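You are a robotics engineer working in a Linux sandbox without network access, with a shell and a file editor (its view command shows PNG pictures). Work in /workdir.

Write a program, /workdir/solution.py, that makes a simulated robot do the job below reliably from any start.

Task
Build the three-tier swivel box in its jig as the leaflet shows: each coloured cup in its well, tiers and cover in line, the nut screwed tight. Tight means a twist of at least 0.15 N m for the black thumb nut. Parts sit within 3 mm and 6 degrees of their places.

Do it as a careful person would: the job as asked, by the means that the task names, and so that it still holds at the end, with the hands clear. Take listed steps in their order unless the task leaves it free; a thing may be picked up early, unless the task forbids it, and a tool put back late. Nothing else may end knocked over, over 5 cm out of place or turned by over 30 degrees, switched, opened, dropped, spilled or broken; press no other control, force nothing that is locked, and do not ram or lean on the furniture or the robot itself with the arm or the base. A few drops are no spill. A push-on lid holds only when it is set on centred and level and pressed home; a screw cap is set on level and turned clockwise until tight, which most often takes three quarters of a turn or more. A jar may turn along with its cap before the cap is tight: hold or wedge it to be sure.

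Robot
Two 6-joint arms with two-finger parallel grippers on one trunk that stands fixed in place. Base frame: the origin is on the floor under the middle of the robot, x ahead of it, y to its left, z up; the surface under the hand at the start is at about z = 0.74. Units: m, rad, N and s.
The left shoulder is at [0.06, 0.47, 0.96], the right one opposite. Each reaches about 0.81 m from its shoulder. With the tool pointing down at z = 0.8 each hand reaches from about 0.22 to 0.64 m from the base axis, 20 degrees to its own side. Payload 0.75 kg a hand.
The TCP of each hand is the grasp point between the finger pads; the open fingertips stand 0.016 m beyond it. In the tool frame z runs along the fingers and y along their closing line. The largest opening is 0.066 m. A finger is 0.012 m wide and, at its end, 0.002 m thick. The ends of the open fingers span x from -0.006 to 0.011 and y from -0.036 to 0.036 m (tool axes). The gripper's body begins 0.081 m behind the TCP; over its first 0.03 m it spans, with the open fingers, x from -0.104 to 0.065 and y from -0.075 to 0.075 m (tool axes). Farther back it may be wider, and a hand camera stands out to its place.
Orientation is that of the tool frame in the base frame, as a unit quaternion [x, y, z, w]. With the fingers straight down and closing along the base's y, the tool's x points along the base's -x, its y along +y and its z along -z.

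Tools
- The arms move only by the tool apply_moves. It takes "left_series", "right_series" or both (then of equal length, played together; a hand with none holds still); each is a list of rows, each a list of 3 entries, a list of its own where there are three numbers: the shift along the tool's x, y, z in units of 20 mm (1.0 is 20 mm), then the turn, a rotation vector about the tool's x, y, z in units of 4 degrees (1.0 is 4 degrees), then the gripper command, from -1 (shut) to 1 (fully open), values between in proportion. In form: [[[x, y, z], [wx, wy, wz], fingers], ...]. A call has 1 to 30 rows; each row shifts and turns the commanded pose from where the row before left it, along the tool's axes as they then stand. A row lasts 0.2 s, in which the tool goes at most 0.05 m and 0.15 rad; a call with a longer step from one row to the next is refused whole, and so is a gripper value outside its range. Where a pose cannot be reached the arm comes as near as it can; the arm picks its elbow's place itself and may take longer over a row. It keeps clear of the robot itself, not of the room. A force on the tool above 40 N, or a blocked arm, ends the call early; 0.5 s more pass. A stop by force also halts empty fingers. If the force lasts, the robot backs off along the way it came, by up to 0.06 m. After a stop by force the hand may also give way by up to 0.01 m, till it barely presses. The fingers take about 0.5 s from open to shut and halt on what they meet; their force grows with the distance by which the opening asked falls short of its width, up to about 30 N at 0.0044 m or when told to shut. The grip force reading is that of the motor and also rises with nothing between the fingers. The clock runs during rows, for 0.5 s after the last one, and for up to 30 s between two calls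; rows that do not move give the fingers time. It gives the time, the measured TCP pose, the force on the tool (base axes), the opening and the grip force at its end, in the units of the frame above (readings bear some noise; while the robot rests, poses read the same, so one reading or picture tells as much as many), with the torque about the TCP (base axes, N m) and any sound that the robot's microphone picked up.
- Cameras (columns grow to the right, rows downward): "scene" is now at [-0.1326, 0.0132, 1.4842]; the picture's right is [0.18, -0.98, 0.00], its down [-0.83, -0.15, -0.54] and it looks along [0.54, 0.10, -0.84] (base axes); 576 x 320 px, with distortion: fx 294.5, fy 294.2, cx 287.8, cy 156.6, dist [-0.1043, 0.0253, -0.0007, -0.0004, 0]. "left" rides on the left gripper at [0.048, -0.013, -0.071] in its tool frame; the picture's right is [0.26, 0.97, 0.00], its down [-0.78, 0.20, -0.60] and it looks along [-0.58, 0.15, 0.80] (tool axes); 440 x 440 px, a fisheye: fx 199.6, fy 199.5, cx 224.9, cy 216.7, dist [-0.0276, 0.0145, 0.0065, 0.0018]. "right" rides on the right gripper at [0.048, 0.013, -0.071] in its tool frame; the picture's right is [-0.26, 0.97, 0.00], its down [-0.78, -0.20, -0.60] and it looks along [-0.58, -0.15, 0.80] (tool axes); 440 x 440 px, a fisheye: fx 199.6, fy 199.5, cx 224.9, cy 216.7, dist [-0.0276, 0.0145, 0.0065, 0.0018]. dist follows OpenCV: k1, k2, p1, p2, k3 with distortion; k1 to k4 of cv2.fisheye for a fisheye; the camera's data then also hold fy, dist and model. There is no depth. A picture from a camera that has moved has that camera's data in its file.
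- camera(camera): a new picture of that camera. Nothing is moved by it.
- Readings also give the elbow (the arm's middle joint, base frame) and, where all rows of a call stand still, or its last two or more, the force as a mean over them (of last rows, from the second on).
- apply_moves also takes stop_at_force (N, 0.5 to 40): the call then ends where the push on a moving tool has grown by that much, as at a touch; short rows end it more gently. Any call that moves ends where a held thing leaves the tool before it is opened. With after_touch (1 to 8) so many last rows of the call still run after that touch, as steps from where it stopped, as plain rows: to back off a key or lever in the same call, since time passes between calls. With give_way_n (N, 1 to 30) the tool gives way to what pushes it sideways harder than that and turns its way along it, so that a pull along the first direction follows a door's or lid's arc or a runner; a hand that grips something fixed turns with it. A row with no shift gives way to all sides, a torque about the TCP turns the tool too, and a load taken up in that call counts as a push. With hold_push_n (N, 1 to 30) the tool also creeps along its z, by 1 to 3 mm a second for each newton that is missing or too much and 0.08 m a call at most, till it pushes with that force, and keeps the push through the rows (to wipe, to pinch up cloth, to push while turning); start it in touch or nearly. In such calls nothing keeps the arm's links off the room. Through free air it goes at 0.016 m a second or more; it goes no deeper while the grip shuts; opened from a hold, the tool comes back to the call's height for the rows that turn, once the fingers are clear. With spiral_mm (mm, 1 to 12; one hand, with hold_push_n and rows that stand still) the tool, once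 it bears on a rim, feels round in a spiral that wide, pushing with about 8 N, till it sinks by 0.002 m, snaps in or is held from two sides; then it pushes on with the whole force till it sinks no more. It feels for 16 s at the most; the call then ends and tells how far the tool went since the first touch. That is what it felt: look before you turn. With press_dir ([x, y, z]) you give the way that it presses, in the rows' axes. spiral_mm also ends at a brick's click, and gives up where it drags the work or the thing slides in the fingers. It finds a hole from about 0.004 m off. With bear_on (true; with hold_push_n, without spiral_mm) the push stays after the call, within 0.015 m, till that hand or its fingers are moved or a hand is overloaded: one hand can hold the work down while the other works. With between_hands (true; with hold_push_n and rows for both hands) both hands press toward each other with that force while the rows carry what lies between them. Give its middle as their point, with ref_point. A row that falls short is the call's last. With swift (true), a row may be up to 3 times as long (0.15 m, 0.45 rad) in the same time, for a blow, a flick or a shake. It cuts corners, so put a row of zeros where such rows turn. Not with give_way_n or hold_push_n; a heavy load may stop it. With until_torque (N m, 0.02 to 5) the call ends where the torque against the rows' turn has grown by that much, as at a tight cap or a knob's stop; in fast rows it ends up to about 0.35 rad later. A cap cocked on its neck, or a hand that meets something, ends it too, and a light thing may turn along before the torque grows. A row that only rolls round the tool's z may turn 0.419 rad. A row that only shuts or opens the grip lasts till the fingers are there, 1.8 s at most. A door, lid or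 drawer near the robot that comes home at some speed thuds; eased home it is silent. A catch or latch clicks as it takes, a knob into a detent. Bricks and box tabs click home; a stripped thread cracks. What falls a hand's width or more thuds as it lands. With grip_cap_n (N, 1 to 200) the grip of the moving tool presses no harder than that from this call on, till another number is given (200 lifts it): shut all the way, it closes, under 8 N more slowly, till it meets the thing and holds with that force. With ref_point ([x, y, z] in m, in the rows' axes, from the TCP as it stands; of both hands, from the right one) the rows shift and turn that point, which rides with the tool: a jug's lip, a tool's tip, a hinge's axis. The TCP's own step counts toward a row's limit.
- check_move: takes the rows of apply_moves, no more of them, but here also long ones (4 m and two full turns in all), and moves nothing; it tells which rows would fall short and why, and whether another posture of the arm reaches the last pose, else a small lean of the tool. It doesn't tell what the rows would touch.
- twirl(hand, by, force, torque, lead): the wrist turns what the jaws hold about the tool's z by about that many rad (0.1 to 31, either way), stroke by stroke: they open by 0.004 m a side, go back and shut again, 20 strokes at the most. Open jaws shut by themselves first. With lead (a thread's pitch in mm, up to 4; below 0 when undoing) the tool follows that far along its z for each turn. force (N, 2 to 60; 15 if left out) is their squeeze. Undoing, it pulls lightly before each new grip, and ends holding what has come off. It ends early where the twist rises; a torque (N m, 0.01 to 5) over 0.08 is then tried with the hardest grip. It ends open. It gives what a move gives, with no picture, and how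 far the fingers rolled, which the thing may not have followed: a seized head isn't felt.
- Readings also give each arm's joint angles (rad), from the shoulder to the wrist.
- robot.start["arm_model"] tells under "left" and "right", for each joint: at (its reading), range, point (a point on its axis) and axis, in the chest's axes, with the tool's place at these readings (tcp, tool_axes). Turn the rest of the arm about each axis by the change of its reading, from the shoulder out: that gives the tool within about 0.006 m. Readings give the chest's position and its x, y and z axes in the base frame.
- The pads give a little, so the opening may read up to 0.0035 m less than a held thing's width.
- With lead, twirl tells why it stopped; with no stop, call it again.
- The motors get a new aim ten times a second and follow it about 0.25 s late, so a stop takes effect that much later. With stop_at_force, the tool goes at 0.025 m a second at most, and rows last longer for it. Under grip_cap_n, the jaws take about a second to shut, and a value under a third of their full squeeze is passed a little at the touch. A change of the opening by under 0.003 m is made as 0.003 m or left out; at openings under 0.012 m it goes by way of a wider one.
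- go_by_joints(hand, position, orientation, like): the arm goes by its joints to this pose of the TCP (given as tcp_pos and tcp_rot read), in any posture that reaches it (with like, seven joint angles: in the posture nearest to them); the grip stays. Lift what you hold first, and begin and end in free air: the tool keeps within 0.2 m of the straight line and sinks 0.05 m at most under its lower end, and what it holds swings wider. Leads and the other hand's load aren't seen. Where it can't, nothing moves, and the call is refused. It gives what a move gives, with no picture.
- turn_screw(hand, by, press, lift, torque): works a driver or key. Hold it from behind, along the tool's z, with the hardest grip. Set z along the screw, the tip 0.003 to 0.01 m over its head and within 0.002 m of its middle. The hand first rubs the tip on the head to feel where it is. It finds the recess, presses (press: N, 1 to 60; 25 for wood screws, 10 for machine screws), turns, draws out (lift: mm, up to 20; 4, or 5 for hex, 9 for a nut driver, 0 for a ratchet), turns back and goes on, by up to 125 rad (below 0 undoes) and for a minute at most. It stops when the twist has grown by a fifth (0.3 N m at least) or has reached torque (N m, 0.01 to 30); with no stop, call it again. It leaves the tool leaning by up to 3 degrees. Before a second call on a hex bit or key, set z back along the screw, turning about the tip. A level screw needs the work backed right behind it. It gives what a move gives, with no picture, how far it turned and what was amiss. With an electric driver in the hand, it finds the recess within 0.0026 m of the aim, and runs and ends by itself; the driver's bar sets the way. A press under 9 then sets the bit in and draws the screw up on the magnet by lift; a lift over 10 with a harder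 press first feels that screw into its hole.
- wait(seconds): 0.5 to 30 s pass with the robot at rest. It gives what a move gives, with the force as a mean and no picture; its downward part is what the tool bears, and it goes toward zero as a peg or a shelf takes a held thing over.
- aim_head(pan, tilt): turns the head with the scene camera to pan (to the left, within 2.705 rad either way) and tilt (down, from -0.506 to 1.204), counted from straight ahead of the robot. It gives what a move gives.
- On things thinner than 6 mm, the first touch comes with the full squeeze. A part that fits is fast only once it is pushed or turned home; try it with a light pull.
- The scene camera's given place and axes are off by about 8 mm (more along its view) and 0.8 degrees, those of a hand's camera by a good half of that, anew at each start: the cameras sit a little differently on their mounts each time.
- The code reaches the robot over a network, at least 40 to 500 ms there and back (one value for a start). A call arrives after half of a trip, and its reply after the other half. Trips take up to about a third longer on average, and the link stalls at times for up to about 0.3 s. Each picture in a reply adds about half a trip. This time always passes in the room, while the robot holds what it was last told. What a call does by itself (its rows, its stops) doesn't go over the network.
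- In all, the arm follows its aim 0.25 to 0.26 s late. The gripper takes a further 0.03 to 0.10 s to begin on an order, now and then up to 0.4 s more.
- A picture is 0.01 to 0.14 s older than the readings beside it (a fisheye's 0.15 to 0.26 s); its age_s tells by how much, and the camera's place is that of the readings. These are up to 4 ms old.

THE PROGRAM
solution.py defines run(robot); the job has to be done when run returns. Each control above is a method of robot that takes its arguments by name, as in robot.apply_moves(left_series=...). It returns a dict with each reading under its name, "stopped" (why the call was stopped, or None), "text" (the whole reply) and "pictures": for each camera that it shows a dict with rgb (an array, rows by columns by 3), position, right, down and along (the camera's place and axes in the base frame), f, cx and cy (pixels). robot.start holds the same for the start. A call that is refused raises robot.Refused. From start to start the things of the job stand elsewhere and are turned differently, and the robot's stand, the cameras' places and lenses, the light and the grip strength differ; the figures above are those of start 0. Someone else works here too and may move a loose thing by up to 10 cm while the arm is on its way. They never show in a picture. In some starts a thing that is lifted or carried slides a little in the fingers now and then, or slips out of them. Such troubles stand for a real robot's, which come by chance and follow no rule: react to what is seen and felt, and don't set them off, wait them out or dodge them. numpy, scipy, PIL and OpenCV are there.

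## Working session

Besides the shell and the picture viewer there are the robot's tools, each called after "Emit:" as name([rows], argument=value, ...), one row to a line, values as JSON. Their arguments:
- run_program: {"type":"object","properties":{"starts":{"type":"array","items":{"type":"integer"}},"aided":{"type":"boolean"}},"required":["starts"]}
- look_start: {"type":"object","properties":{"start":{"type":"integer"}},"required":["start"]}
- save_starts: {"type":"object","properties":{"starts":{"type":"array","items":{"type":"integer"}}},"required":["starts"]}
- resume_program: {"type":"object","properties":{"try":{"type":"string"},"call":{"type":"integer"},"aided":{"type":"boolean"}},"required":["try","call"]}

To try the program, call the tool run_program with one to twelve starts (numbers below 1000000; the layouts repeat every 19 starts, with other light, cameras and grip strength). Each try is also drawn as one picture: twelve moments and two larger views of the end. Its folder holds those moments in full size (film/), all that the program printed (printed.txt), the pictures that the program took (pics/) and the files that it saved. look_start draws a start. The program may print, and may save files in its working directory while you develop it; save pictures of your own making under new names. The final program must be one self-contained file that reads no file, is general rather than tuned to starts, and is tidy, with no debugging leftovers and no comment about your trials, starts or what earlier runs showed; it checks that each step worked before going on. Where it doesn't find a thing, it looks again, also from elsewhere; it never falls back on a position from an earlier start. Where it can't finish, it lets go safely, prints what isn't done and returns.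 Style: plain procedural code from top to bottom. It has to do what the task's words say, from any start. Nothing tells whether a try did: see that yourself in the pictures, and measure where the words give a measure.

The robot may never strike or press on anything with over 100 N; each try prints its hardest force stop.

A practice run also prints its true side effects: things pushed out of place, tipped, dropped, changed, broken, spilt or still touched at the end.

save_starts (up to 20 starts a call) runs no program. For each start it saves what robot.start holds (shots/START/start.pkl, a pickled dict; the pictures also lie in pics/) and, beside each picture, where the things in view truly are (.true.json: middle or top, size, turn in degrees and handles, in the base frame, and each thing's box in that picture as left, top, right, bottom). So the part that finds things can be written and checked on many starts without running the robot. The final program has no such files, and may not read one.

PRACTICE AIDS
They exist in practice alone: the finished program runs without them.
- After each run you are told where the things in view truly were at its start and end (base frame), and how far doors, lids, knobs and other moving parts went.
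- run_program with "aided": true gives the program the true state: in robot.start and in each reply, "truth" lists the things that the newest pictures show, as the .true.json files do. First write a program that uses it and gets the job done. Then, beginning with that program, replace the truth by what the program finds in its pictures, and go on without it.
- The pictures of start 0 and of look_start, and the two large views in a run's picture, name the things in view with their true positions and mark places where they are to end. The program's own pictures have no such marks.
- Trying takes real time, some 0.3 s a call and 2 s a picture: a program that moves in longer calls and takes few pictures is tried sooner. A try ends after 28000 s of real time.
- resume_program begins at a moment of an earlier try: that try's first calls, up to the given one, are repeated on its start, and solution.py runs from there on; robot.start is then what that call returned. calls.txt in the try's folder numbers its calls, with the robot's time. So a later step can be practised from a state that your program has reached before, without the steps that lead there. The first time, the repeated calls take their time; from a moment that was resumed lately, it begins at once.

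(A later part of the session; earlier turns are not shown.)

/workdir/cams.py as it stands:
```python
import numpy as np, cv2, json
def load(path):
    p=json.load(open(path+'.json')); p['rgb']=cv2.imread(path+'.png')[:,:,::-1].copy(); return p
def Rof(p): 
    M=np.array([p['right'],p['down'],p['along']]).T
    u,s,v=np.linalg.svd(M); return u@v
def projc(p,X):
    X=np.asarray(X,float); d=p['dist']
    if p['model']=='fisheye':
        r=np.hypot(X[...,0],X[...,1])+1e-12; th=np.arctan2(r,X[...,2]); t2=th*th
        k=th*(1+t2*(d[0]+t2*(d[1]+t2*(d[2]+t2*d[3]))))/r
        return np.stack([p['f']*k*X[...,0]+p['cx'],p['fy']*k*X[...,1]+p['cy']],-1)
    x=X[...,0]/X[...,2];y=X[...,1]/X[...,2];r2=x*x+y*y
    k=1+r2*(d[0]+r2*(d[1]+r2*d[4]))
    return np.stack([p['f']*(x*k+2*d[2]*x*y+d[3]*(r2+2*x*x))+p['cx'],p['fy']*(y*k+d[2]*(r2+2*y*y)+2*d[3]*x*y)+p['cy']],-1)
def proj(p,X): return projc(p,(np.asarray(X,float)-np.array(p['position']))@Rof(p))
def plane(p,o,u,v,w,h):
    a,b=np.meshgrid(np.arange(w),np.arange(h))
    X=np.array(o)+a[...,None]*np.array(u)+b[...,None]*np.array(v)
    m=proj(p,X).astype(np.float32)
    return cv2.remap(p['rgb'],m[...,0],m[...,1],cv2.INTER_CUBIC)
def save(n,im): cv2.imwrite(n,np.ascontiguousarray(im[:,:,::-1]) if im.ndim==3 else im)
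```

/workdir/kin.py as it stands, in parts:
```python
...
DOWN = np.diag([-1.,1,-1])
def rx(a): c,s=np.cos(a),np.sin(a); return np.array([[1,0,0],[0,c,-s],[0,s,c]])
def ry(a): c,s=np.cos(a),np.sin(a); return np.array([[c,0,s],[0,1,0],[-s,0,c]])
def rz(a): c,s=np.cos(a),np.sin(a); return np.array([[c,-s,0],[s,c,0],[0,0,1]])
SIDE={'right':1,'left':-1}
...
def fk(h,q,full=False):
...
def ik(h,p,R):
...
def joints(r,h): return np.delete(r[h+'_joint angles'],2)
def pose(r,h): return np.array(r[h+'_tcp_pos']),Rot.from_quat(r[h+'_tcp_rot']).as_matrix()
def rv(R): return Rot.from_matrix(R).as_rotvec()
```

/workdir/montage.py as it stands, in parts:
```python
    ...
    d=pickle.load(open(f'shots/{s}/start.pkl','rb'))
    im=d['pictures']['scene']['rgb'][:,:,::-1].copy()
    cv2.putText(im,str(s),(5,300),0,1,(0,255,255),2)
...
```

```bash
cd /workdir; cat > fitsag.py <<'E'
from kin import *
import pickle,sys,glob
rows=[]
for f in sys.argv[1:]:
    L=pickle.load(open(f,'rb')); prev={}
    for r in L:
        if r.get('kind')!='move': continue
        h=r['hand']; qc=ik(h,*r['cmd'][h]); qm=joints(r,h)
        if qc is None: continue
        if h in prev: rows.append((h,qm,qm-qc,qm-prev[h]))
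        prev[h]=qm
def grav(q):
    a=q[1]+np.arctan2(.06,.3); b=q[1]+q[2]-np.pi/2
    z=fk('right',q*[0,1,1,1,1,1])[1][:,2]
    return np.sin(a),np.cos(b),z[0],z[1]
for j in range(6):
    A=[];y=[]
    for h,q,e,dq in rows:
        if abs(dq[j])<0.03: continue
        g=grav(q); s=np.sign(dq[j])
        f={0:[1],1:[g[0],g[1],g[2]],2:[g[1],g[2]],3:[g[3]],4:[1,g[2]],5:[1]}[j]
        A.append(np.r_[f,s*np.array(f if j in(1,) else []),s]); y.append(e[j]*1000)
    A=np.array(A);y=np.array(y); c=np.linalg.lstsq(A,y,rcond=None)[0]
    print(j,len(y),c,np.std(A@c-y))
E
python3 fitsag.py runs/004_start0/log.pkl; python3 fitsag.py runs/004_start1/log.pkl
```

```text
0 48 [-2.5219 -2.7742] 1.829686411444874
1 43 [ 13.6817  15.6978   0.8043 -11.1426  34.2988   3.4437 -44.0946] 5.479161474096533
2 46 [ 5.4866 -0.2125 -5.6493] 4.096378288600366
3 44 [-13.3645  -1.5424] 3.607048864856312
4 49 [-0.7284  5.8742 -2.2895] 4.538378900878889
5 50 [-5.2946 -2.5706] 4.330739862533334
0 48 [-2.3288 -2.3958] 1.8148605311020607
1 44 [ 11.8101  16.494    2.2919  -6.2014   7.8529   2.1579 -22.065 ] 5.065660491048821
2 44 [ 5.1863  1.9048 -7.8687] 4.288765305171657
3 44 [-11.8491  -1.2649] 2.754159417149147
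4 49 [-1.1351  3.3296 -2.547 ] 4.723718486728623
5 50 [-4.4946 -3.6506] 3.9102903267872806
```

```bash
cd /workdir; cat > base.py <<'E'
import pickle, time
BAND=np.array([2.5,20,6.5,2.5,3.5,3])*1e-3
def sag(h,q):
    up=np.sin(q[1]+np.arctan2(.06,.3)); fore=np.sin(q[1]+q[2]); z=fk(h,q*[0,1,1,1,1,1])[1][:,2]
    return np.array([0,12*up+16*fore+2*z[0],5*fore+z[0],0,4*z[0],0])*1e-3
def tool(head,tilt): return rz(np.radians(head))@ry(-np.radians(tilt))@DOWN
def ok(h,p,R):
    q=ik(h,np.array(p),R)
    return q is not None and q[1]<1.12 and q[2]>0.45 and abs(q[5])<2.95 and abs(q[3])<1.5 and 0.25<q[4]<2.1
class Bot:
    def __init__(s,robot):
        s.robot=robot; s.r=robot.start; s.log=[]
        s.cmd={h:pose(robot.start,h) for h in SIDE}; s.g={h:1 for h in SIDE}
        s.mid={h:np.zeros(6) for h in SIDE}
    def note(s,r,**kw):
        if 't' in r: s.r=r
        s.log.append(dict(r,cmd=dict(s.cmd),mid=dict(s.mid),**kw)); return r
    def q(s,h):
        q=joints(s.r,h); p,R,J=fk(h,q,True)
        W=np.diag([1,1,1,1,1,1.])*0.0005; J=J[:3]
        return q+W@W@J.T@np.linalg.solve(J@W@W@J.T+np.eye(3)*1e-8,np.array(s.r[h+'_tcp_pos'])-p)
    def move(s,h,p,R,g=None,step=0.03,turn=0.11,still=0,dead=0.0012,**kw):
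        if g is not None: s.g[h]=g
        q0=s.q(h); p0,R0=fk(h,q0); p=np.array(p,float); v=rv(R0.T@R)
        n=int(max(1,np.ceil(np.linalg.norm(p-p0)/step),np.ceil(np.linalg.norm(v)/turn)))
        pc,Rc=s.cmd[h]; off=ik(h,pc,Rc)-q0+sag(h,q0); prev=q0; rows=[]; way=np.zeros(6)
        for i in range(1,n+1):
            q=ik(h,p0+(p-p0)*i/n,R0@Rot.from_rotvec(v*i/n).as_matrix())
            if q is None: q=prev
            dq=q-prev; go=np.abs(dq)>dead/n
            off=np.where(go,np.sign(dq)*BAND-s.mid[h],off); way=np.where(go,np.sign(dq),way); prev=q
            pn,Rn=fk(h,q-sag(h,q)+off); w=rv(Rc.T@Rn)
            m=int(max(1,np.ceil(np.linalg.norm(pn-pc)/0.048),np.ceil(np.linalg.norm(w)/0.145)))
            for k in range(m):
                Ri=Rc@Rot.from_rotvec(w*k/m).as_matrix()
                rows.append([list(Ri.T@(pn-pc)/m/0.02),list(np.degrees(w/m)/4),s.g[h]])
            pc,Rc=pn,Rn
        rows+=[[[0,0,0],[0,0,0],s.g[h]]]*still
        for i in range(0,len(rows),30):
            r=s.robot.apply_moves(**{h+'_series':rows[i:i+30]},**kw)
        s.cmd[h]=(pc,Rc); s.r=r
        q1=s.q(h); e=q1-ik(h,pc,Rc)-sag(h,q1)
        moved=(q1-q0)*way>0.002
        s.mid[h]=np.where(moved,e+way*BAND,np.clip(s.mid[h],e-BAND,e+BAND))
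        ex=[l for l in r['text'].split('\n') if ':' not in l or l.split(':')[0] not in r]
        if r['stopped'] or ex: print('!!',r['stopped'],ex)
        return s.note(r,kind='move',hand=h,goal=(p,R))
    def grip(s,h,g,**kw):
        s.g[h]=g
        return s.note(s.robot.apply_moves(**{h+'_series':[[[0,0,0],[0,0,0],g]]},**kw),kind='grip',hand=h)
    def cam(s,c,**kw): return s.note(s.robot.camera(camera=c),kind='cam',hand=c,read=s.r,**kw)
    def save(s): pickle.dump(s.log,open('log.pkl','wb'))
def things(r):
    t=r['truth']
    return t['things'] if isinstance(t,dict) else t
E
cat > exp.py <<'E'
def run(robot):
    b=Bot(robot)
    T=things(robot.start); J=np.array([t for t in T if t['name']=='bottom tier'][0]['centre']); J[2]=0.76
    park={h:np.array([0.25,-0.42*SIDE[h],1.05]) for h in SIDE}
    for h in SIDE: b.move(h,park[h],DOWN)
    b.note(robot.aim_head(pan=0,tilt=0.9)); b.cam('scene')
    rng=np.random.default_rng(1)
    try:
      for h in ['right','left']:
        n=0
        while n<(30 if h=='right' else 16):
            head=SIDE[h]*rng.uniform(-30,110); tilt=rng.uniform(-10,40); R=tool(head,tilt)@rx(rng.uniform(-.2,.2))
            d=R@np.array([-0.35,-0.15*SIDE[h],0.9]); d/=np.linalg.norm(d)
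            c=J+rng.normal(0,0.025,3)*[1,1,0]-d*rng.uniform(0.17,0.32)
            p=c-R@[0.048,0.013*SIDE[h],-0.071]
            if p[2]<0.885 or p[0]<0.25 or not ok(h,p,R): continue
            n+=1
            r=b.move(h,p,R,still=3,g=[1,1,0.3,-0.4,-1][n%5]); b.cam(h)
            if n%6==0: b.cam('scene')
        b.move(h,park[h],DOWN,g=1)
    finally: b.save()
E
cat kin.py base.py exp.py > solution.py
```

```text
(no output)
```

Emit:
run_program(starts=[0,1,7,11], aided=true)

```text
start 0: the program ran to its end; ended at 162 s after 105 calls; force stops 0; side effects: none; picture: runs/006_start0/film.png
truly, at the start (base frame, m): pale tier middle [0.544, 0.073, 0.751], turned 164.0 degrees; dark tier middle [0.498, -0.336, 0.751], turned -18.0 degrees; swivel cover middle [0.369, -0.339, 0.746], turned -113.0 degrees; little lacquered cup middle [0.593, -0.182, 0.748], turned -72.0 degrees; little lacquered cup middle [0.42, 0.304, 0.748], turned -126.0 degrees; little lacquered cup middle [0.414, -0.169, 0.748], turned -60.0 degrees; little lacquered cup middle [0.492, -0.238, 0.748], turned -30.0 degrees; little lacquered cup middle [0.373, 0.193, 0.748], turned 122.0 degrees; little lacquered cup middle [0.356, -0.072, 0.748], turned 14.0 degrees; brass collar middle [0.408, -0.094, 0.744], turned -38.0 degrees; black thumb nut middle [0.312, -0.178, 0.752], turned 66.0 degrees; bottom tier middle [0.5, -0.07, 0.793], turned -90.0 degrees
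truly, at the end (base frame, m): pale tier middle [0.544, 0.073, 0.751], turned 164.0 degrees; dark tier middle [0.498, -0.336, 0.751], turned -18.0 degrees; swivel cover middle [0.369, -0.339, 0.746], turned -113.0 degrees; little lacquered cup middle [0.593, -0.182, 0.748], turned -72.0 degrees; little lacquered cup middle [0.42, 0.304, 0.748], turned -126.0 degrees; little lacquered cup middle [0.414, -0.169, 0.748], turned -60.0 degrees; little lacquered cup middle [0.492, -0.238, 0.748], turned -30.0 degrees; little lacquered cup middle [0.373, 0.193, 0.748], turned 122.0 degrees; little lacquered cup middle [0.356, -0.072, 0.748], turned 14.0 degrees; brass collar middle [0.408, -0.094, 0.744], turned -38.0 degrees; black thumb nut middle [0.312, -0.178, 0.752], turned 66.0 degrees; grooved post middle [0.55, -0.562, 0.797], turned -90.0 degrees; stepped roof middle [0.4, -0.69, 0.769], turned -90.0 degrees; grooved post middle [0.55, -0.627, 0.797], turned 0.0 degrees

start 1: the program ran to its end; ended at 164 s after 105 calls; force stops 0; side effects: none; picture: runs/006_start1/film.png
truly, at the start (base frame, m): pale tier middle [0.555, 0.292, 0.751], turned -112.0 degrees; dark tier middle [0.505, -0.261, 0.751], turned -76.0 degrees; swivel cover middle [0.344, -0.334, 0.746], turned -8.0 degrees; little lacquered cup middle [0.356, -0.002, 0.748], turned -107.0 degrees; little lacquered cup middle [0.308, 0.286, 0.748], turned -23.0 degrees; little lacquered cup middle [0.254, -0.109, 0.748], turned -98.0 degrees; little lacquered cup middle [0.259, -0.046, 0.748], turned 6.0 degrees; little lacquered cup middle [0.539, 0.114, 0.748], turned -115.0 degrees; little lacquered cup middle [0.354, 0.086, 0.748], turned -98.0 degrees; brass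 collar middle [0.468, -0.147, 0.744], turned -6.0 degrees; black thumb nut middle [0.341, -0.149, 0.752], turned 163.0 degrees; bottom tier middle [0.45, -0.02, 0.793], turned -90.0 degrees
truly, at the end (base frame, m): pale tier middle [0.555, 0.292, 0.751], turned -112.0 degrees; dark tier middle [0.505, -0.261, 0.751], turned -76.0 degrees; swivel cover middle [0.344, -0.334, 0.746], turned -8.0 degrees; little lacquered cup middle [0.356, -0.002, 0.748], turned -107.0 degrees; little lacquered cup middle [0.308, 0.286, 0.748], turned -23.0 degrees; little lacquered cup middle [0.254, -0.109, 0.748], turned -98.0 degrees; little lacquered cup middle [0.259, -0.046, 0.748], turned 6.0 degrees; little lacquered cup middle [0.539, 0.114, 0.748], turned -115.0 degrees; little lacquered cup middle [0.354, 0.086, 0.748], turned -98.0 degrees; brass collar middle [0.468, -0.147, 0.744], turned -6.0 degrees; black thumb nut middle [0.341, -0.149, 0.752], turned 163.0 degrees; grooved post middle [0.5, -0.512, 0.797], turned -90.0 degrees; stepped roof middle [0.35, -0.64, 0.769], turned -90.0 degrees; grooved post middle [0.5, -0.578, 0.797], turned 0.0 degrees; grooved post middle [0.5, -0.642, 0.797], turned -90.0 degrees; post holder middle [0.5, -0.61, 0.75], turned -90.0 degrees

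start 7: the program ran to its end; ended at 162 s after 105 calls; force stops 0; side effects: none; picture: runs/006_start7/film.png
truly, at the start (base frame, m): pale tier middle [0.532, 0.227, 0.751], turned -171.0 degrees; dark tier middle [0.437, -0.237, 0.751], turned 84.0 degrees; swivel cover middle [0.252, -0.276, 0.746], turned -153.0 degrees; little lacquered cup middle [0.28, 0.345, 0.748], turned 71.0 degrees; little lacquered cup middle [0.257, 0.15, 0.748], turned -167.0 degrees; little lacquered cup middle [0.48, -0.042, 0.748], turned -101.0 degrees; little lacquered cup middle [0.413, -0.138, 0.748], turned 95.0 degrees; little lacquered cup middle [0.31, -0.104, 0.748], turned 101.0 degrees; little lacquered cup middle [0.285, 0.059, 0.748], turned 53.0 degrees; brass collar middle [0.264, -0.054, 0.744], turned 168.0 degrees; black thumb nut middle [0.28, -0.161, 0.752], turned 118.0 degrees; bottom tier middle [0.4, -0.02, 0.793], turned -90.0 degrees; leaflet middle [0.632, -0.082, 0.873], turned -92.0 degrees; grooved post middle [0.45, -0.512, 0.797], turned -90.0 degrees; grooved post middle [0.45, -0.578, 0.797], turned 0.0 degrees
truly, at the end (base frame, m): pale tier middle [0.532, 0.227, 0.751], turned -171.0 degrees; dark tier middle [0.437, -0.237, 0.751], turned 84.0 degrees; swivel cover middle [0.252, -0.276, 0.746], turned -153.0 degrees; little lacquered cup middle [0.28, 0.345, 0.748], turned 71.0 degrees; little lacquered cup middle [0.257, 0.15, 0.748], turned -167.0 degrees; little lacquered cup middle [0.48, -0.042, 0.748], turned -101.0 degrees; little lacquered cup middle [0.413, -0.138, 0.748], turned 95.0 degrees; little lacquered cup middle [0.31, -0.104, 0.748], turned 101.0 degrees; little lacquered cup middle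 [0.285, 0.059, 0.748], turned 53.0 degrees; brass collar middle [0.264, -0.054, 0.744], turned 168.0 degrees; black thumb nut middle [0.28, -0.161, 0.752], turned 118.0 degrees; grooved post middle [0.45, -0.512, 0.797], turned -90.0 degrees; grooved post middle [0.45, -0.578, 0.797], turned 0.0 degrees; stepped roof middle [0.3, -0.64, 0.769], turned -90.0 degrees; grooved post middle [0.45, -0.642, 0.797], turned -90.0 degrees; post holder middle [0.45, -0.61, 0.75], turned -90.0 degrees

start 11: the program ran to its end; ended at 181 s after 105 calls; force stops 0; side effects: none; picture: runs/006_start11/film.png
truly, at the start (base frame, m): pale tier middle [0.316, 0.007, 0.751], turned -5.0 degrees; dark tier middle [0.392, -0.141, 0.751], turned 60.0 degrees; swivel cover middle [0.419, -0.344, 0.746], turned 119.0 degrees; little lacquered cup middle [0.387, 0.262, 0.748], turned 27.0 degrees; little lacquered cup middle [0.427, 0.169, 0.748], turned -146.0 degrees; little lacquered cup middle [0.59, 0.256, 0.748], turned -97.0 degrees; little lacquered cup middle [0.528, 0.155, 0.748], turned 124.0 degrees; little lacquered cup middle [0.297, -0.13, 0.748], turned 140.0 degrees; little lacquered cup middle [0.277, 0.221, 0.748], turned -12.0 degrees; brass collar middle [0.475, -0.171, 0.744], turned -152.0 degrees; black thumb nut middle [0.515, -0.242, 0.752], turned 25.0 degrees; bottom tier middle [0.45, 0.03, 0.793], turned -90.0 degrees; leaflet middle [0.693, -0.031, 0.873], turned -92.0 degrees; grooved post middle [0.5, -0.462, 0.797], turned -90.0 degrees
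truly, at the end (base frame, m): pale tier middle [0.316, 0.007, 0.751], turned -5.0 degrees; dark tier middle [0.392, -0.141, 0.751], turned 60.0 degrees; swivel cover middle [0.419, -0.344, 0.746], turned 119.0 degrees; little lacquered cup middle [0.387, 0.262, 0.748], turned 27.0 degrees; little lacquered cup middle [0.427, 0.169, 0.748], turned -146.0 degrees; little lacquered cup middle [0.59, 0.256, 0.748], turned -97.0 degrees; little lacquered cup middle [0.528, 0.155, 0.748], turned 124.0 degrees; little lacquered cup middle [0.297, -0.13, 0.748], turned 140.0 degrees; little lacquered cup middle [0.277, 0.221, 0.748], turned -12.0 degrees; black thumb nut middle [0.515, -0.242, 0.752], turned 25.0 degrees; stepped roof middle [0.35, -0.59, 0.769], turned -90.0 degrees; grooved post middle [0.5, -0.462, 0.797], turned -90.0 degrees; grooved post middle [0.5, -0.528, 0.797], turned 0.0 degrees; grooved post middle [0.5, -0.592, 0.797], turned -90.0 degrees; post holder middle [0.5, -0.56, 0.75], turned -90.0 degrees
```

```bash
cd /workdir; ls runs
```

```text
002_start1
003_start0
004_start0
004_start1
005_start1
006_start0
006_start1
006_start11
006_start7
```

```bash
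cd /workdir; cat > dev.py <<'E'
from kin import *
from cams import *
import pickle,glob
def pics(run,cam=None):
    L=pickle.load(open(f'/workdir/runs/{run}/log.pkl','rb')); out=[]
    for r in L:
        if r.get('kind')=='cam' and (r['hand']==cam or (cam is None and r['hand']!='scene')):
            p=dict(r['pictures'][r['hand']]); p['hand']=r['hand']; p['read']=r['read']; p['tag']=r.get('tag'); p['truth']=r.get('truth'); out.append(p)
    return out
def up(im,s=2,flip=True):
    if flip: im=im[::-1,::-1]
    return cv2.resize(np.ascontiguousarray(im),None,fx=s,fy=s,interpolation=cv2.INTER_CUBIC)
def grid(ims,n,name='v/a.png',label=True):
    ims=[np.ascontiguousarray(i).copy() for i in ims]
    if label:
        for k,i in enumerate(ims): cv2.putText(i,str(k) if label is True else str(label[k]),(3,16),0,0.55,(255,255,0),2)
    while len(ims)%n: ims.append(ims[0]*0)
    save('/workdir/'+name,np.vstack([np.hstack(ims[i:i+n]) for i in range(0,len(ims),n)]))
E
python3 - <<'E'
from dev import *
P=pics('006_start0')
grid([up(p['rgb'],1) for p in P[:16]],4)
L=pickle.load(open('runs/006_start0/log.pkl','rb'))
E=np.array([np.r_[(pose(r,r['hand'])[0]-r['goal'][0])*1000,np.degrees(rv(pose(r,r['hand'])[1]@r['goal'][1].T))] for r in L if r.get('kind')=='move'])
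print(E.mean(0),E.std(0),np.abs(E).max(0))
E
```

```text
[-0.638  -0.1172 -0.1002  0.0129 -0.0609 -0.0335] [1.5999 1.2944 2.1386 0.3931 0.3639 0.2741] [6.2586 4.1121 6.6653 1.375  1.2604 0.7945]
```

View /workdir/v/a.png

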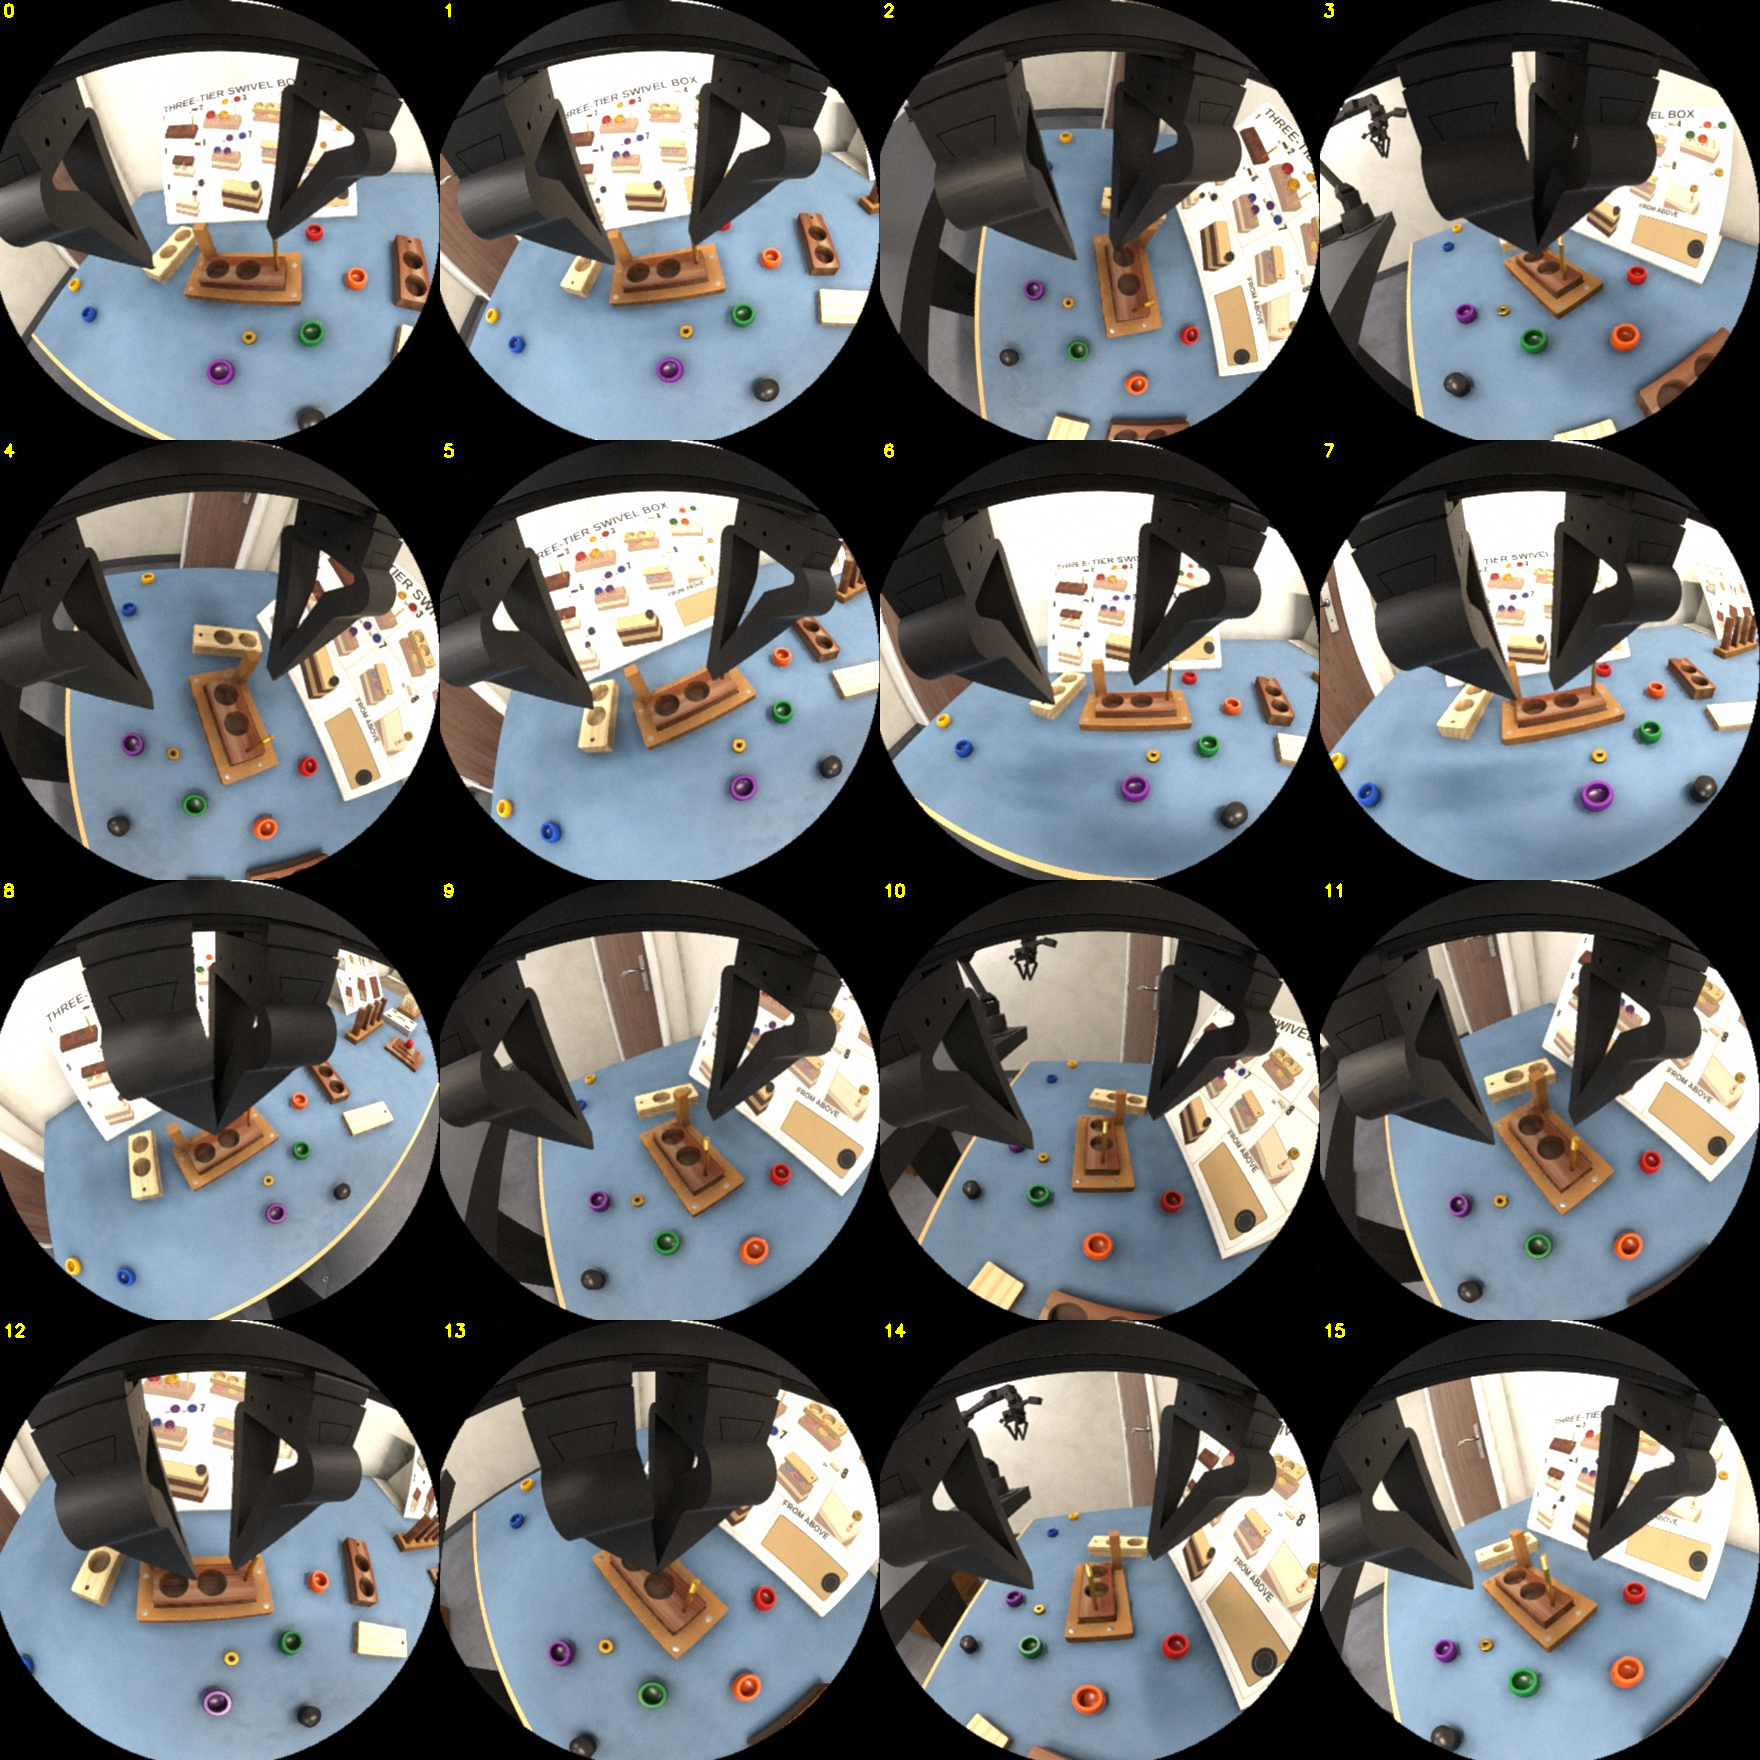

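```bash
cd /workdir; cat >> dev.py <<'E'
def truth(s):
    th={}
    for c in ['scene','left','right']:
        for t in json.load(open(f'/workdir/shots/{s%19}/pics/000_{c}.true.json'))['things']: th[(t['name'],tuple(t['centre']))]=t
    return list(th.values())
E
cat > lm.py <<'E'
from dev import *
from scipy.optimize import least_squares
import sys
def rough(p,T):
    rgb=cv2.GaussianBlur(p['rgb'].astype(np.float32),(0,0),0.7)+8
    l=np.log(rgb); ch=np.dstack([l[...,2]-l[...,0],l[...,1]-(l[...,0]+l[...,2])/2,l.mean(2)*0.35])
    ref=np.median(ch[20:120,150:290].reshape(-1,3),0)
    m=(np.linalg.norm(ch-ref,axis=2)>0.27).astype(np.uint8)
    cs,_=cv2.findContours(1-m,cv2.RETR_CCOMP,cv2.CHAIN_APPROX_NONE)
    B=[]
    for c in cs:
        M=cv2.moments(c)
        if 25<M['m00']<2500 and M['m00']/cv2.contourArea(cv2.convexHull(c))>0.9: B.append([M['m10']/M['m00'],M['m01']/M['m00'],np.sqrt(M['m00'])])
    B=np.array(B)
    X=np.array([t['centre'] for t in T if t['size'][0]<0.04]); D=np.array([t['size'][0] for t in T if t['size'][0]<0.04])
    R0=Rof(p); c0=np.array(p['position'])
    sz=D*200/np.linalg.norm(X-c0,axis=1)*0.85
    f=lambda x: projc(p,(X-c0-x[:3])@(Rot.from_rotvec(x[3:]).as_matrix()@R0))
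    best=None; rng=np.random.default_rng(0)
    for k in range(40):
        x=np.r_[np.zeros(3),rng.normal(0,0.05,3)]
        for th in (20,10,4):
            d=np.linalg.norm(f(x)[:,None]-B[None,:,:2],axis=2)+100*(np.abs(np.log(B[None,:,2]/sz[:,None]))>0.35)
            i=np.where(d.min(1)<th)[0]; j=d.argmin(1)[i]
            if len(i)<3: break
            s=least_squares(lambda x: np.r_[(f(x)[i]-B[j,:2]).ravel(),x[:3]/0.01,x[3:]/0.08],x); x=s.x
        else:
            sc=len(i)*3-s.cost
            if best is None or sc>best[0]: best=(sc,len(i),x,s.cost)
            if len(i)>=5: break
    return best
for run in sys.argv[1:]:
    P=pics(run); T=truth(int(run.split('start')[1])); out=[]
    for k,p in enumerate(P):
        try: b=rough(p,T)
        except Exception as e: b=None
        out.append(b)
        if b and run.endswith('t0'): print(k,p['hand'],b[1],np.round(b[2][:3]*1000,1),np.round(np.degrees(b[2][3:]),1),round(b[3],1))
    pickle.dump(out,open(f'runs/{run}/rough.pkl','wb'))
E
python3 lm.py 006_start0 006_start1 006_start7 006_start11
```

```text
0 right 7 [-9.4  3.3  3.5] [ 2.  -2.  -0.9] 1.2
1 right 7 [-6.3  6.1  6.5] [ 2.1 -1.  -0.7] 1.2
2 right 7 [-1.7  2.1  4.6] [ 1.9 -2.1 -0.6] 0.6
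3 right 7 [-5.4 -4.6  2.2] [-0.9 -1.8 -2.2] 1.2
4 right 8 [-3.3  3.   4.8] [ 2.  -1.8 -0.3] 0.7
5 right 7 [-5.3  9.6  8.4] [ 2.2 -0.5 -0.7] 1.5
6 right 6 [-11.2   7.3   8.4] [3.2 0.7 0.9] 2.7
7 right 5 [-11.1  13.    6.7] [2.3 1.  1.2] 2.5
8 right 6 [-1.5 10.2  6.6] [ 2.  -0.8 -1.2] 1.1
9 right 6 [-2.4  1.3  3.3] [-0.1 -1.9 -1.6] 0.6
10 right 6 [-0.1 -2.9  3.6] [-0.5 -2.1 -1.9] 0.8
11 right 6 [-2.4  3.3  3.3] [ 0.4 -1.8 -1.2] 0.7
12 right 5 [-3.9  7.3  4.8] [ 1.8 -0.8 -1. ] 1.2
13 right 6 [-4.8  2.6  3. ] [ 1.2 -2.1 -1. ] 0.8
14 right 7 [-0.8 -2.7  1.6] [-1.1 -2.  -2.3] 1.3
15 right 5 [-6.2 -2.5  1.9] [-0.1 -2.4 -1.7] 0.7
16 right 6 [0.2 3.3 4.5] [ 0.4 -1.8 -1. ] 0.6
17 right 7 [-11.4   6.8   4.6] [ 2.8 -1.2  0.1] 1.8
18 right 8 [-8.3  3.1  4.5] [ 2.4 -1.7 -0.5] 1.1
19 right 6 [-6.   3.   2.7] [ 1.2 -1.9 -1.3] 0.9
20 right 4 [-10.2  14.5   8.3] [2.9 1.7 1.5] 2.7
21 right 7 [-9.4  5.5  4.1] [ 2.2 -1.8 -0.2] 1.4
22 right 7 [-3.9  1.7  2.7] [ 1.2 -2.  -1.5] 0.7
23 right 8 [-6.2  8.   4.9] [ 2.1 -1.3 -0.6] 1.2
24 right 6 [ 0.8 -1.3  2.1] [-0.3 -1.8 -1.9] 0.9
25 right 6 [-12.2   4.1   3.8] [ 2.7 -1.7  0.1] 1.7
26 right 5 [-2.8  7.9  7.2] [ 2.3 -0.5 -0.9] 1.3
27 right 7 [-9.5 12.4  8. ] [2.9 0.4 0.7] 2.6
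28 right 5 [-6.6 12.6  9.2] [2.5 0.4 0.6] 2.1
29 right 6 [-3.   2.3  3.4] [-0.  -1.9 -1.3] 0.8
30 left 6 [0.3 2.  4.5] [ 0.7 -1.2 -0.2] 1.5
31 left 5 [-10.1  -0.3   6.8] [-2.3  0.3 -2.1] 1.4
32 left 6 [-3.3  1.2  7.1] [-1.7 -0.5 -0.4] 1.0
33 left 5 [-12.4  -4.1   7.5] [-2.3 -0.6 -1.6] 1.9
34 left 6 [-0.4  3.6  3. ] [ 0.1 -1.5 -0.2] 0.6
35 left 5 [-1.2  1.3  3.7] [-0.5 -0.4  0.3] 0.6
37 left 4 [-2.1  1.7  5.4] [-1.3 -0.6 -1.3] 0.4
38 left 3 [2.6 2.6 3.9] [-0.6 -1.7 -0.3] 0.3
39 left 4 [-3.7  1.9  5.3] [-1.8 -0.3 -1.6] 0.5
40 left 6 [-10.2  -4.4   4.6] [-1.7 -1.1 -1.2] 1.4
41 left 3 [-2.   1.3  1.5] [ 0.6 -2.5 -0.2] 0.3
42 left 4 [-2.5  2.2  2.6] [-0.5 -0.6 -1.5] 0.3
43 left 5 [-7.9  1.   5. ] [-1.7  0.1 -1.9] 0.9
44 left 5 [-6.7  0.3  6.2] [-1.5 -0.3 -1.3] 0.9
45 left 6 [-4.4  2.4  1.9] [ 0.2 -1.4 -0.9] 0.9
```

```bash
cd /workdir; cat >> dev.py <<'E'
def fixed(p,x):
    R=Rot.from_rotvec(x[3:]).as_matrix()@Rof(p)
    return dict(p,position=np.array(p['position'])+x[:3],right=R[:,0],down=R[:,1],along=R[:,2])
E
python3 - <<'E'
from dev import *
P=pics('006_start0'); X=pickle.load(open('runs/006_start0/rough.pkl','rb'))
ims=[]
for z in [0.767,0.755,0.750,0.740]:
    A=[]
    for p,b in zip(P,X):
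        if b and b[1]>=6:
            s=0.00025
            A.append(plane(fixed(p,b[2]),[0.5+0.06,-0.07+0.1,z],[0,-s,0],[-s,0,0],800,480))
    im=np.median(A,0).astype(np.uint8).copy()
    for k in range(0,800,40): im[:6,k]=255; im[237:243,k]=255
    for k in range(0,480,40): im[k,:6]=255; im[k,397:403]=255
    ims.append(im)
grid(ims,2)
E
```

```text
(no output)
```

View /workdir/v/a.png

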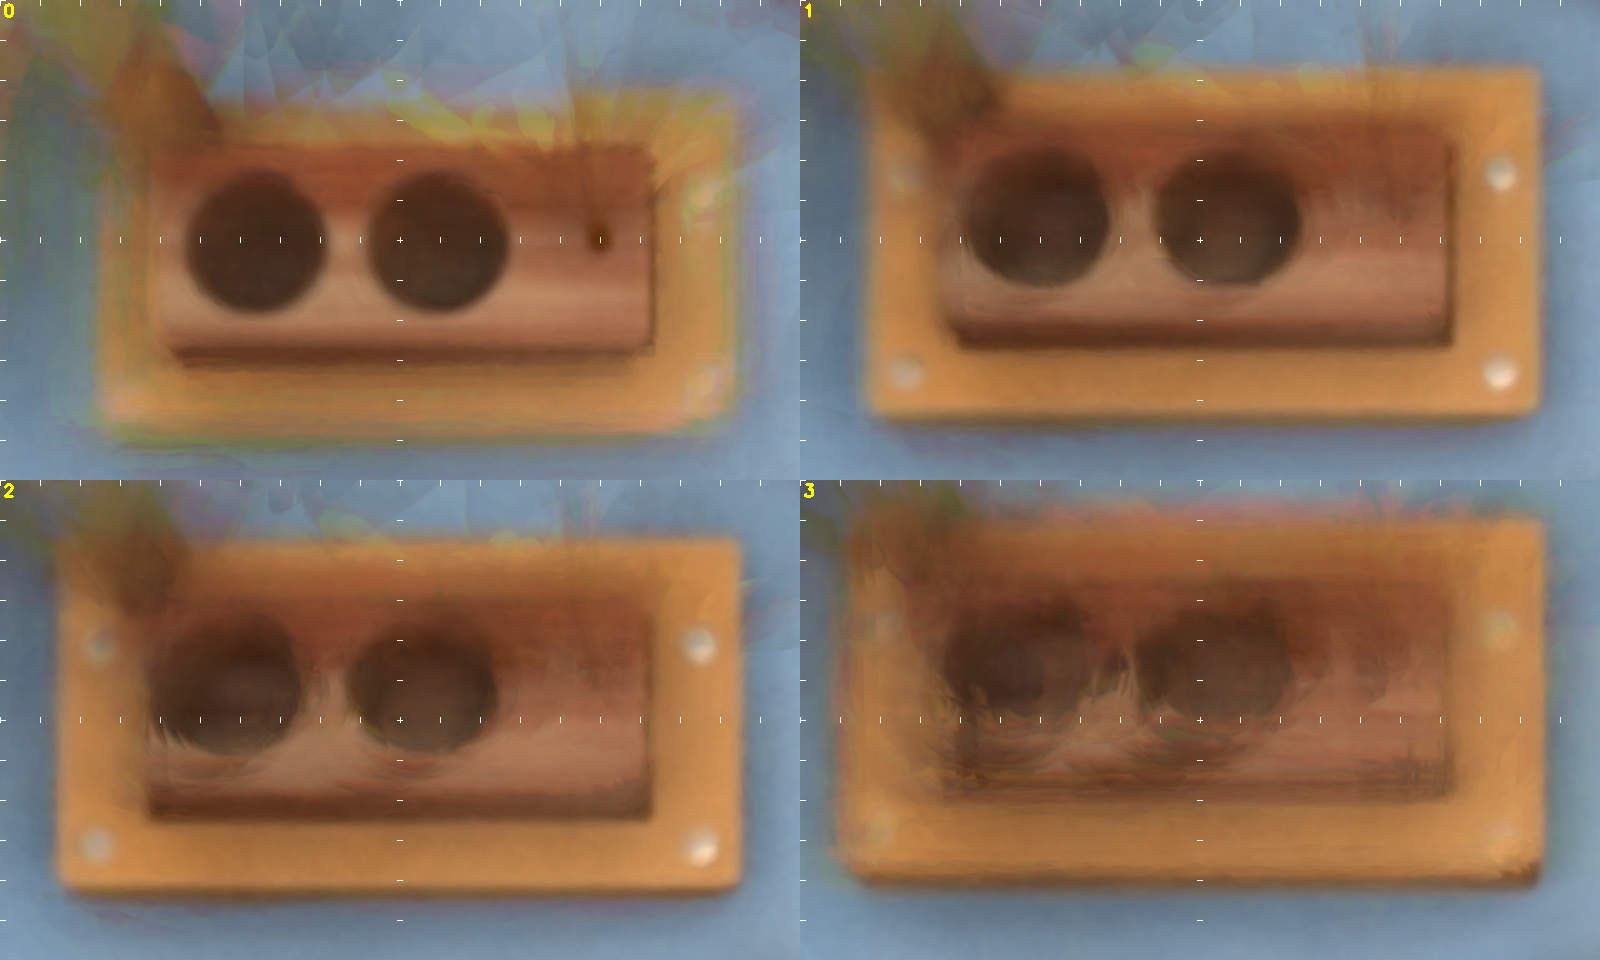

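```bash
cd /workdir; cat > exp.py <<'E'
def run(robot):
    b=Bot(robot)
    T=things(robot.start); get=lambda n:[np.array(t['centre']) for t in T if t['name']==n]
    yaw=lambda n:[np.radians(t['yaw']) for t in T if t['name']==n][0]
    J=get('bottom tier')[0]
    park={h:np.array([0.25,-0.42*SIDE[h],1.05]) for h in SIDE}
    for h in SIDE: b.move(h,park[h],DOWN)
    h='right'
    def shot(p,R,tag,hop=True):
        p=np.array(p)
        if not ok(h,p,R): print('no',tag); return
        if hop:
            p0,R0=pose(b.r,h); b.move(h,[p0[0],p0[1],0.9],R0); b.move(h,[p[0],p[1],0.9],R)
        b.move(h,p,R,still=3,step=0.015); b.cam(h,tag=tag)
    try:
        post=J+[0,-0.05,0]; post[2]=0.842
        for hd,tl,off,z in [(90,0,0.035,0.84),(90,25,0.03,0.84),(45,20,0.03,0.85),(0,0,0.03,0.85),(0,30,0.03,0.87),(60,40,0.0,0.85)]:
            shot([post[0]+off*np.cos(np.radians(hd)),post[1]+off*np.sin(np.radians(hd)),z],tool(hd,tl),'post')
        shot([J[0],J[1]+0.0,0.80],tool(20,15),'well')
        for n in ['black thumb nut','brass collar']:
            c=get(n)[0]
            shot([c[0],c[1]+0.0,0.785],tool(60,0),n); shot([c[0]+0.01,c[1]+0.02,0.785],tool(60,30),n,0); shot([c[0]+0.01,c[1]+0.02,0.785],tool(60,45),n,0); shot([c[0]+0.02,c[1]+0.04,0.785],tool(60,0),n,0)
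        c=min(get('little lacquered cup'),key=lambda c:np.linalg.norm(c[:2]-[.35,-.1])); n='cup'
        shot([c[0],c[1]+0.0,0.785],tool(80,0),n); shot([c[0]+0.0,c[1]+0.02,0.785],tool(80,30),n,0); shot([c[0]+0.0,c[1]+0.02,0.785],tool(80,45),n,0); shot([c[0]+0.01,c[1]+0.045,0.785],tool(80,0),n,0)
        for n in ['dark tier','swivel cover']:
            c=get(n)[0]; a=yaw(n); u=np.array([np.cos(a),np.sin(a),0]); hd=(np.degrees(a)+60)%180-60; w=np.array([np.cos(np.radians(hd)),np.sin(np.radians(hd)),0])
            c[2]=0.80
            shot(c+u*0.05+w*0.045,tool(hd,0),n); shot(c+u*0.05,tool(hd,0),n,0); shot(c+w*0.04,tool(hd,0),n,0);shot(c+u*0.05,tool(hd,30),n,0)
    finally: b.save()
E
cat kin.py base.py exp.py > solution.py
```

```text
(no output)
```

Emit:
run_program(starts=[0,7], aided=true)

```text
start 0: the program ran to its end; ended at 112 s after 72 calls; force stops 0; side effects: none; picture: runs/007_start0/film.png
truly, at the start (base frame, m): pale tier middle [0.544, 0.073, 0.751], turned 164.0 degrees; dark tier middle [0.498, -0.336, 0.751], turned -18.0 degrees; swivel cover middle [0.369, -0.339, 0.746], turned -113.0 degrees; little lacquered cup middle [0.593, -0.182, 0.748], turned -72.0 degrees; little lacquered cup middle [0.42, 0.304, 0.748], turned -126.0 degrees; little lacquered cup middle [0.414, -0.169, 0.748], turned -60.0 degrees; little lacquered cup middle [0.492, -0.238, 0.748], turned -30.0 degrees; little lacquered cup middle [0.373, 0.193, 0.748], turned 122.0 degrees; little lacquered cup middle [0.356, -0.072, 0.748], turned 14.0 degrees; brass collar middle [0.408, -0.094, 0.744], turned -38.0 degrees; black thumb nut middle [0.312, -0.178, 0.752], turned 66.0 degrees; bottom tier middle [0.5, -0.07, 0.793], turned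 -90.0 degrees
truly, at the end (base frame, m): pale tier middle [0.544, 0.073, 0.751], turned 164.0 degrees; dark tier middle [0.498, -0.336, 0.751], turned -18.0 degrees; swivel cover middle [0.369, -0.339, 0.746], turned -113.0 degrees; little lacquered cup middle [0.593, -0.182, 0.748], turned -72.0 degrees; little lacquered cup middle [0.42, 0.304, 0.748], turned -126.0 degrees; little lacquered cup middle [0.414, -0.169, 0.748], turned -60.0 degrees; little lacquered cup middle [0.492, -0.238, 0.748], turned -30.0 degrees; little lacquered cup middle [0.373, 0.193, 0.748], turned 122.0 degrees; little lacquered cup middle [0.356, -0.072, 0.748], turned 14.0 degrees; brass collar middle [0.408, -0.094, 0.744], turned -38.0 degrees; black thumb nut middle [0.312, -0.178, 0.752], turned 66.0 degrees; grooved post middle [0.55, -0.562, 0.797], turned -90.0 degrees; stepped roof middle [0.4, -0.69, 0.769], turned -90.0 degrees; grooved post middle [0.55, -0.627, 0.797], turned 0.0 degrees; post holder middle [0.55, -0.66, 0.75], turned -90.0 degrees; bottom tier middle [0.5, -0.07, 0.793], turned -90.0 degrees
no black thumb nut
no black thumb nut
no brass collar
no cup

start 7: the program ran to its end; ended at 89 s after 64 calls; force stops 0; side effects: none; picture: runs/007_start7/film.png
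truly, at the start (base frame, m): pale tier middle [0.532, 0.227, 0.751], turned -171.0 degrees; dark tier middle [0.437, -0.237, 0.751], turned 84.0 degrees; swivel cover middle [0.252, -0.276, 0.746], turned -153.0 degrees; little lacquered cup middle [0.28, 0.345, 0.748], turned 71.0 degrees; little lacquered cup middle [0.257, 0.15, 0.748], turned -167.0 degrees; little lacquered cup middle [0.48, -0.042, 0.748], turned -101.0 degrees; little lacquered cup middle [0.413, -0.138, 0.748], turned 95.0 degrees; little lacquered cup middle [0.31, -0.104, 0.748], turned 101.0 degrees; little lacquered cup middle [0.285, 0.059, 0.748], turned 53.0 degrees; brass collar middle [0.264, -0.054, 0.744], turned 168.0 degrees; black thumb nut middle [0.28, -0.161, 0.752], turned 118.0 degrees; bottom tier middle [0.4, -0.02, 0.793], turned -90.0 degrees; leaflet middle [0.632, -0.082, 0.873], turned -92.0 degrees; grooved post middle [0.45, -0.512, 0.797], turned -90.0 degrees; grooved post middle [0.45, -0.578, 0.797], turned 0.0 degrees
truly, at the end (base frame, m): pale tier middle [0.532, 0.227, 0.751], turned -171.0 degrees; dark tier middle [0.437, -0.237, 0.751], turned 84.0 degrees; swivel cover middle [0.252, -0.276, 0.746], turned -153.0 degrees; little lacquered cup middle [0.28, 0.345, 0.748], turned 71.0 degrees; little lacquered cup middle [0.257, 0.15, 0.748], turned -167.0 degrees; little lacquered cup middle [0.48, -0.042, 0.748], turned -101.0 degrees; little lacquered cup middle [0.413, -0.138, 0.748], turned 95.0 degrees; little lacquered cup middle [0.31, -0.104, 0.748], turned 101.0 degrees; little lacquered cup middle [0.285, 0.059, 0.748], turned 53.0 degrees; brass collar middle [0.264, -0.054, 0.744], turned 168.0 degrees; black thumb nut middle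 [0.28, -0.161, 0.752], turned 118.0 degrees; bottom tier middle [0.4, -0.02, 0.793], turned -90.0 degrees; grooved post middle [0.45, -0.512, 0.797], turned -90.0 degrees; grooved post middle [0.45, -0.578, 0.797], turned 0.0 degrees; stepped roof middle [0.3, -0.64, 0.769], turned -90.0 degrees; leaflet middle [0.632, -0.082, 0.873], turned -92.0 degrees
no post
no black thumb nut
no black thumb nut
no brass collar
no brass collar
no cup
no swivel cover
```

```bash
cd /workdir; python3 - <<'E'
from dev import *
P=pics('007_start0')
grid([up(p['rgb'],1) for p in P[:20]],5)
E
```

```text
(no output)
```

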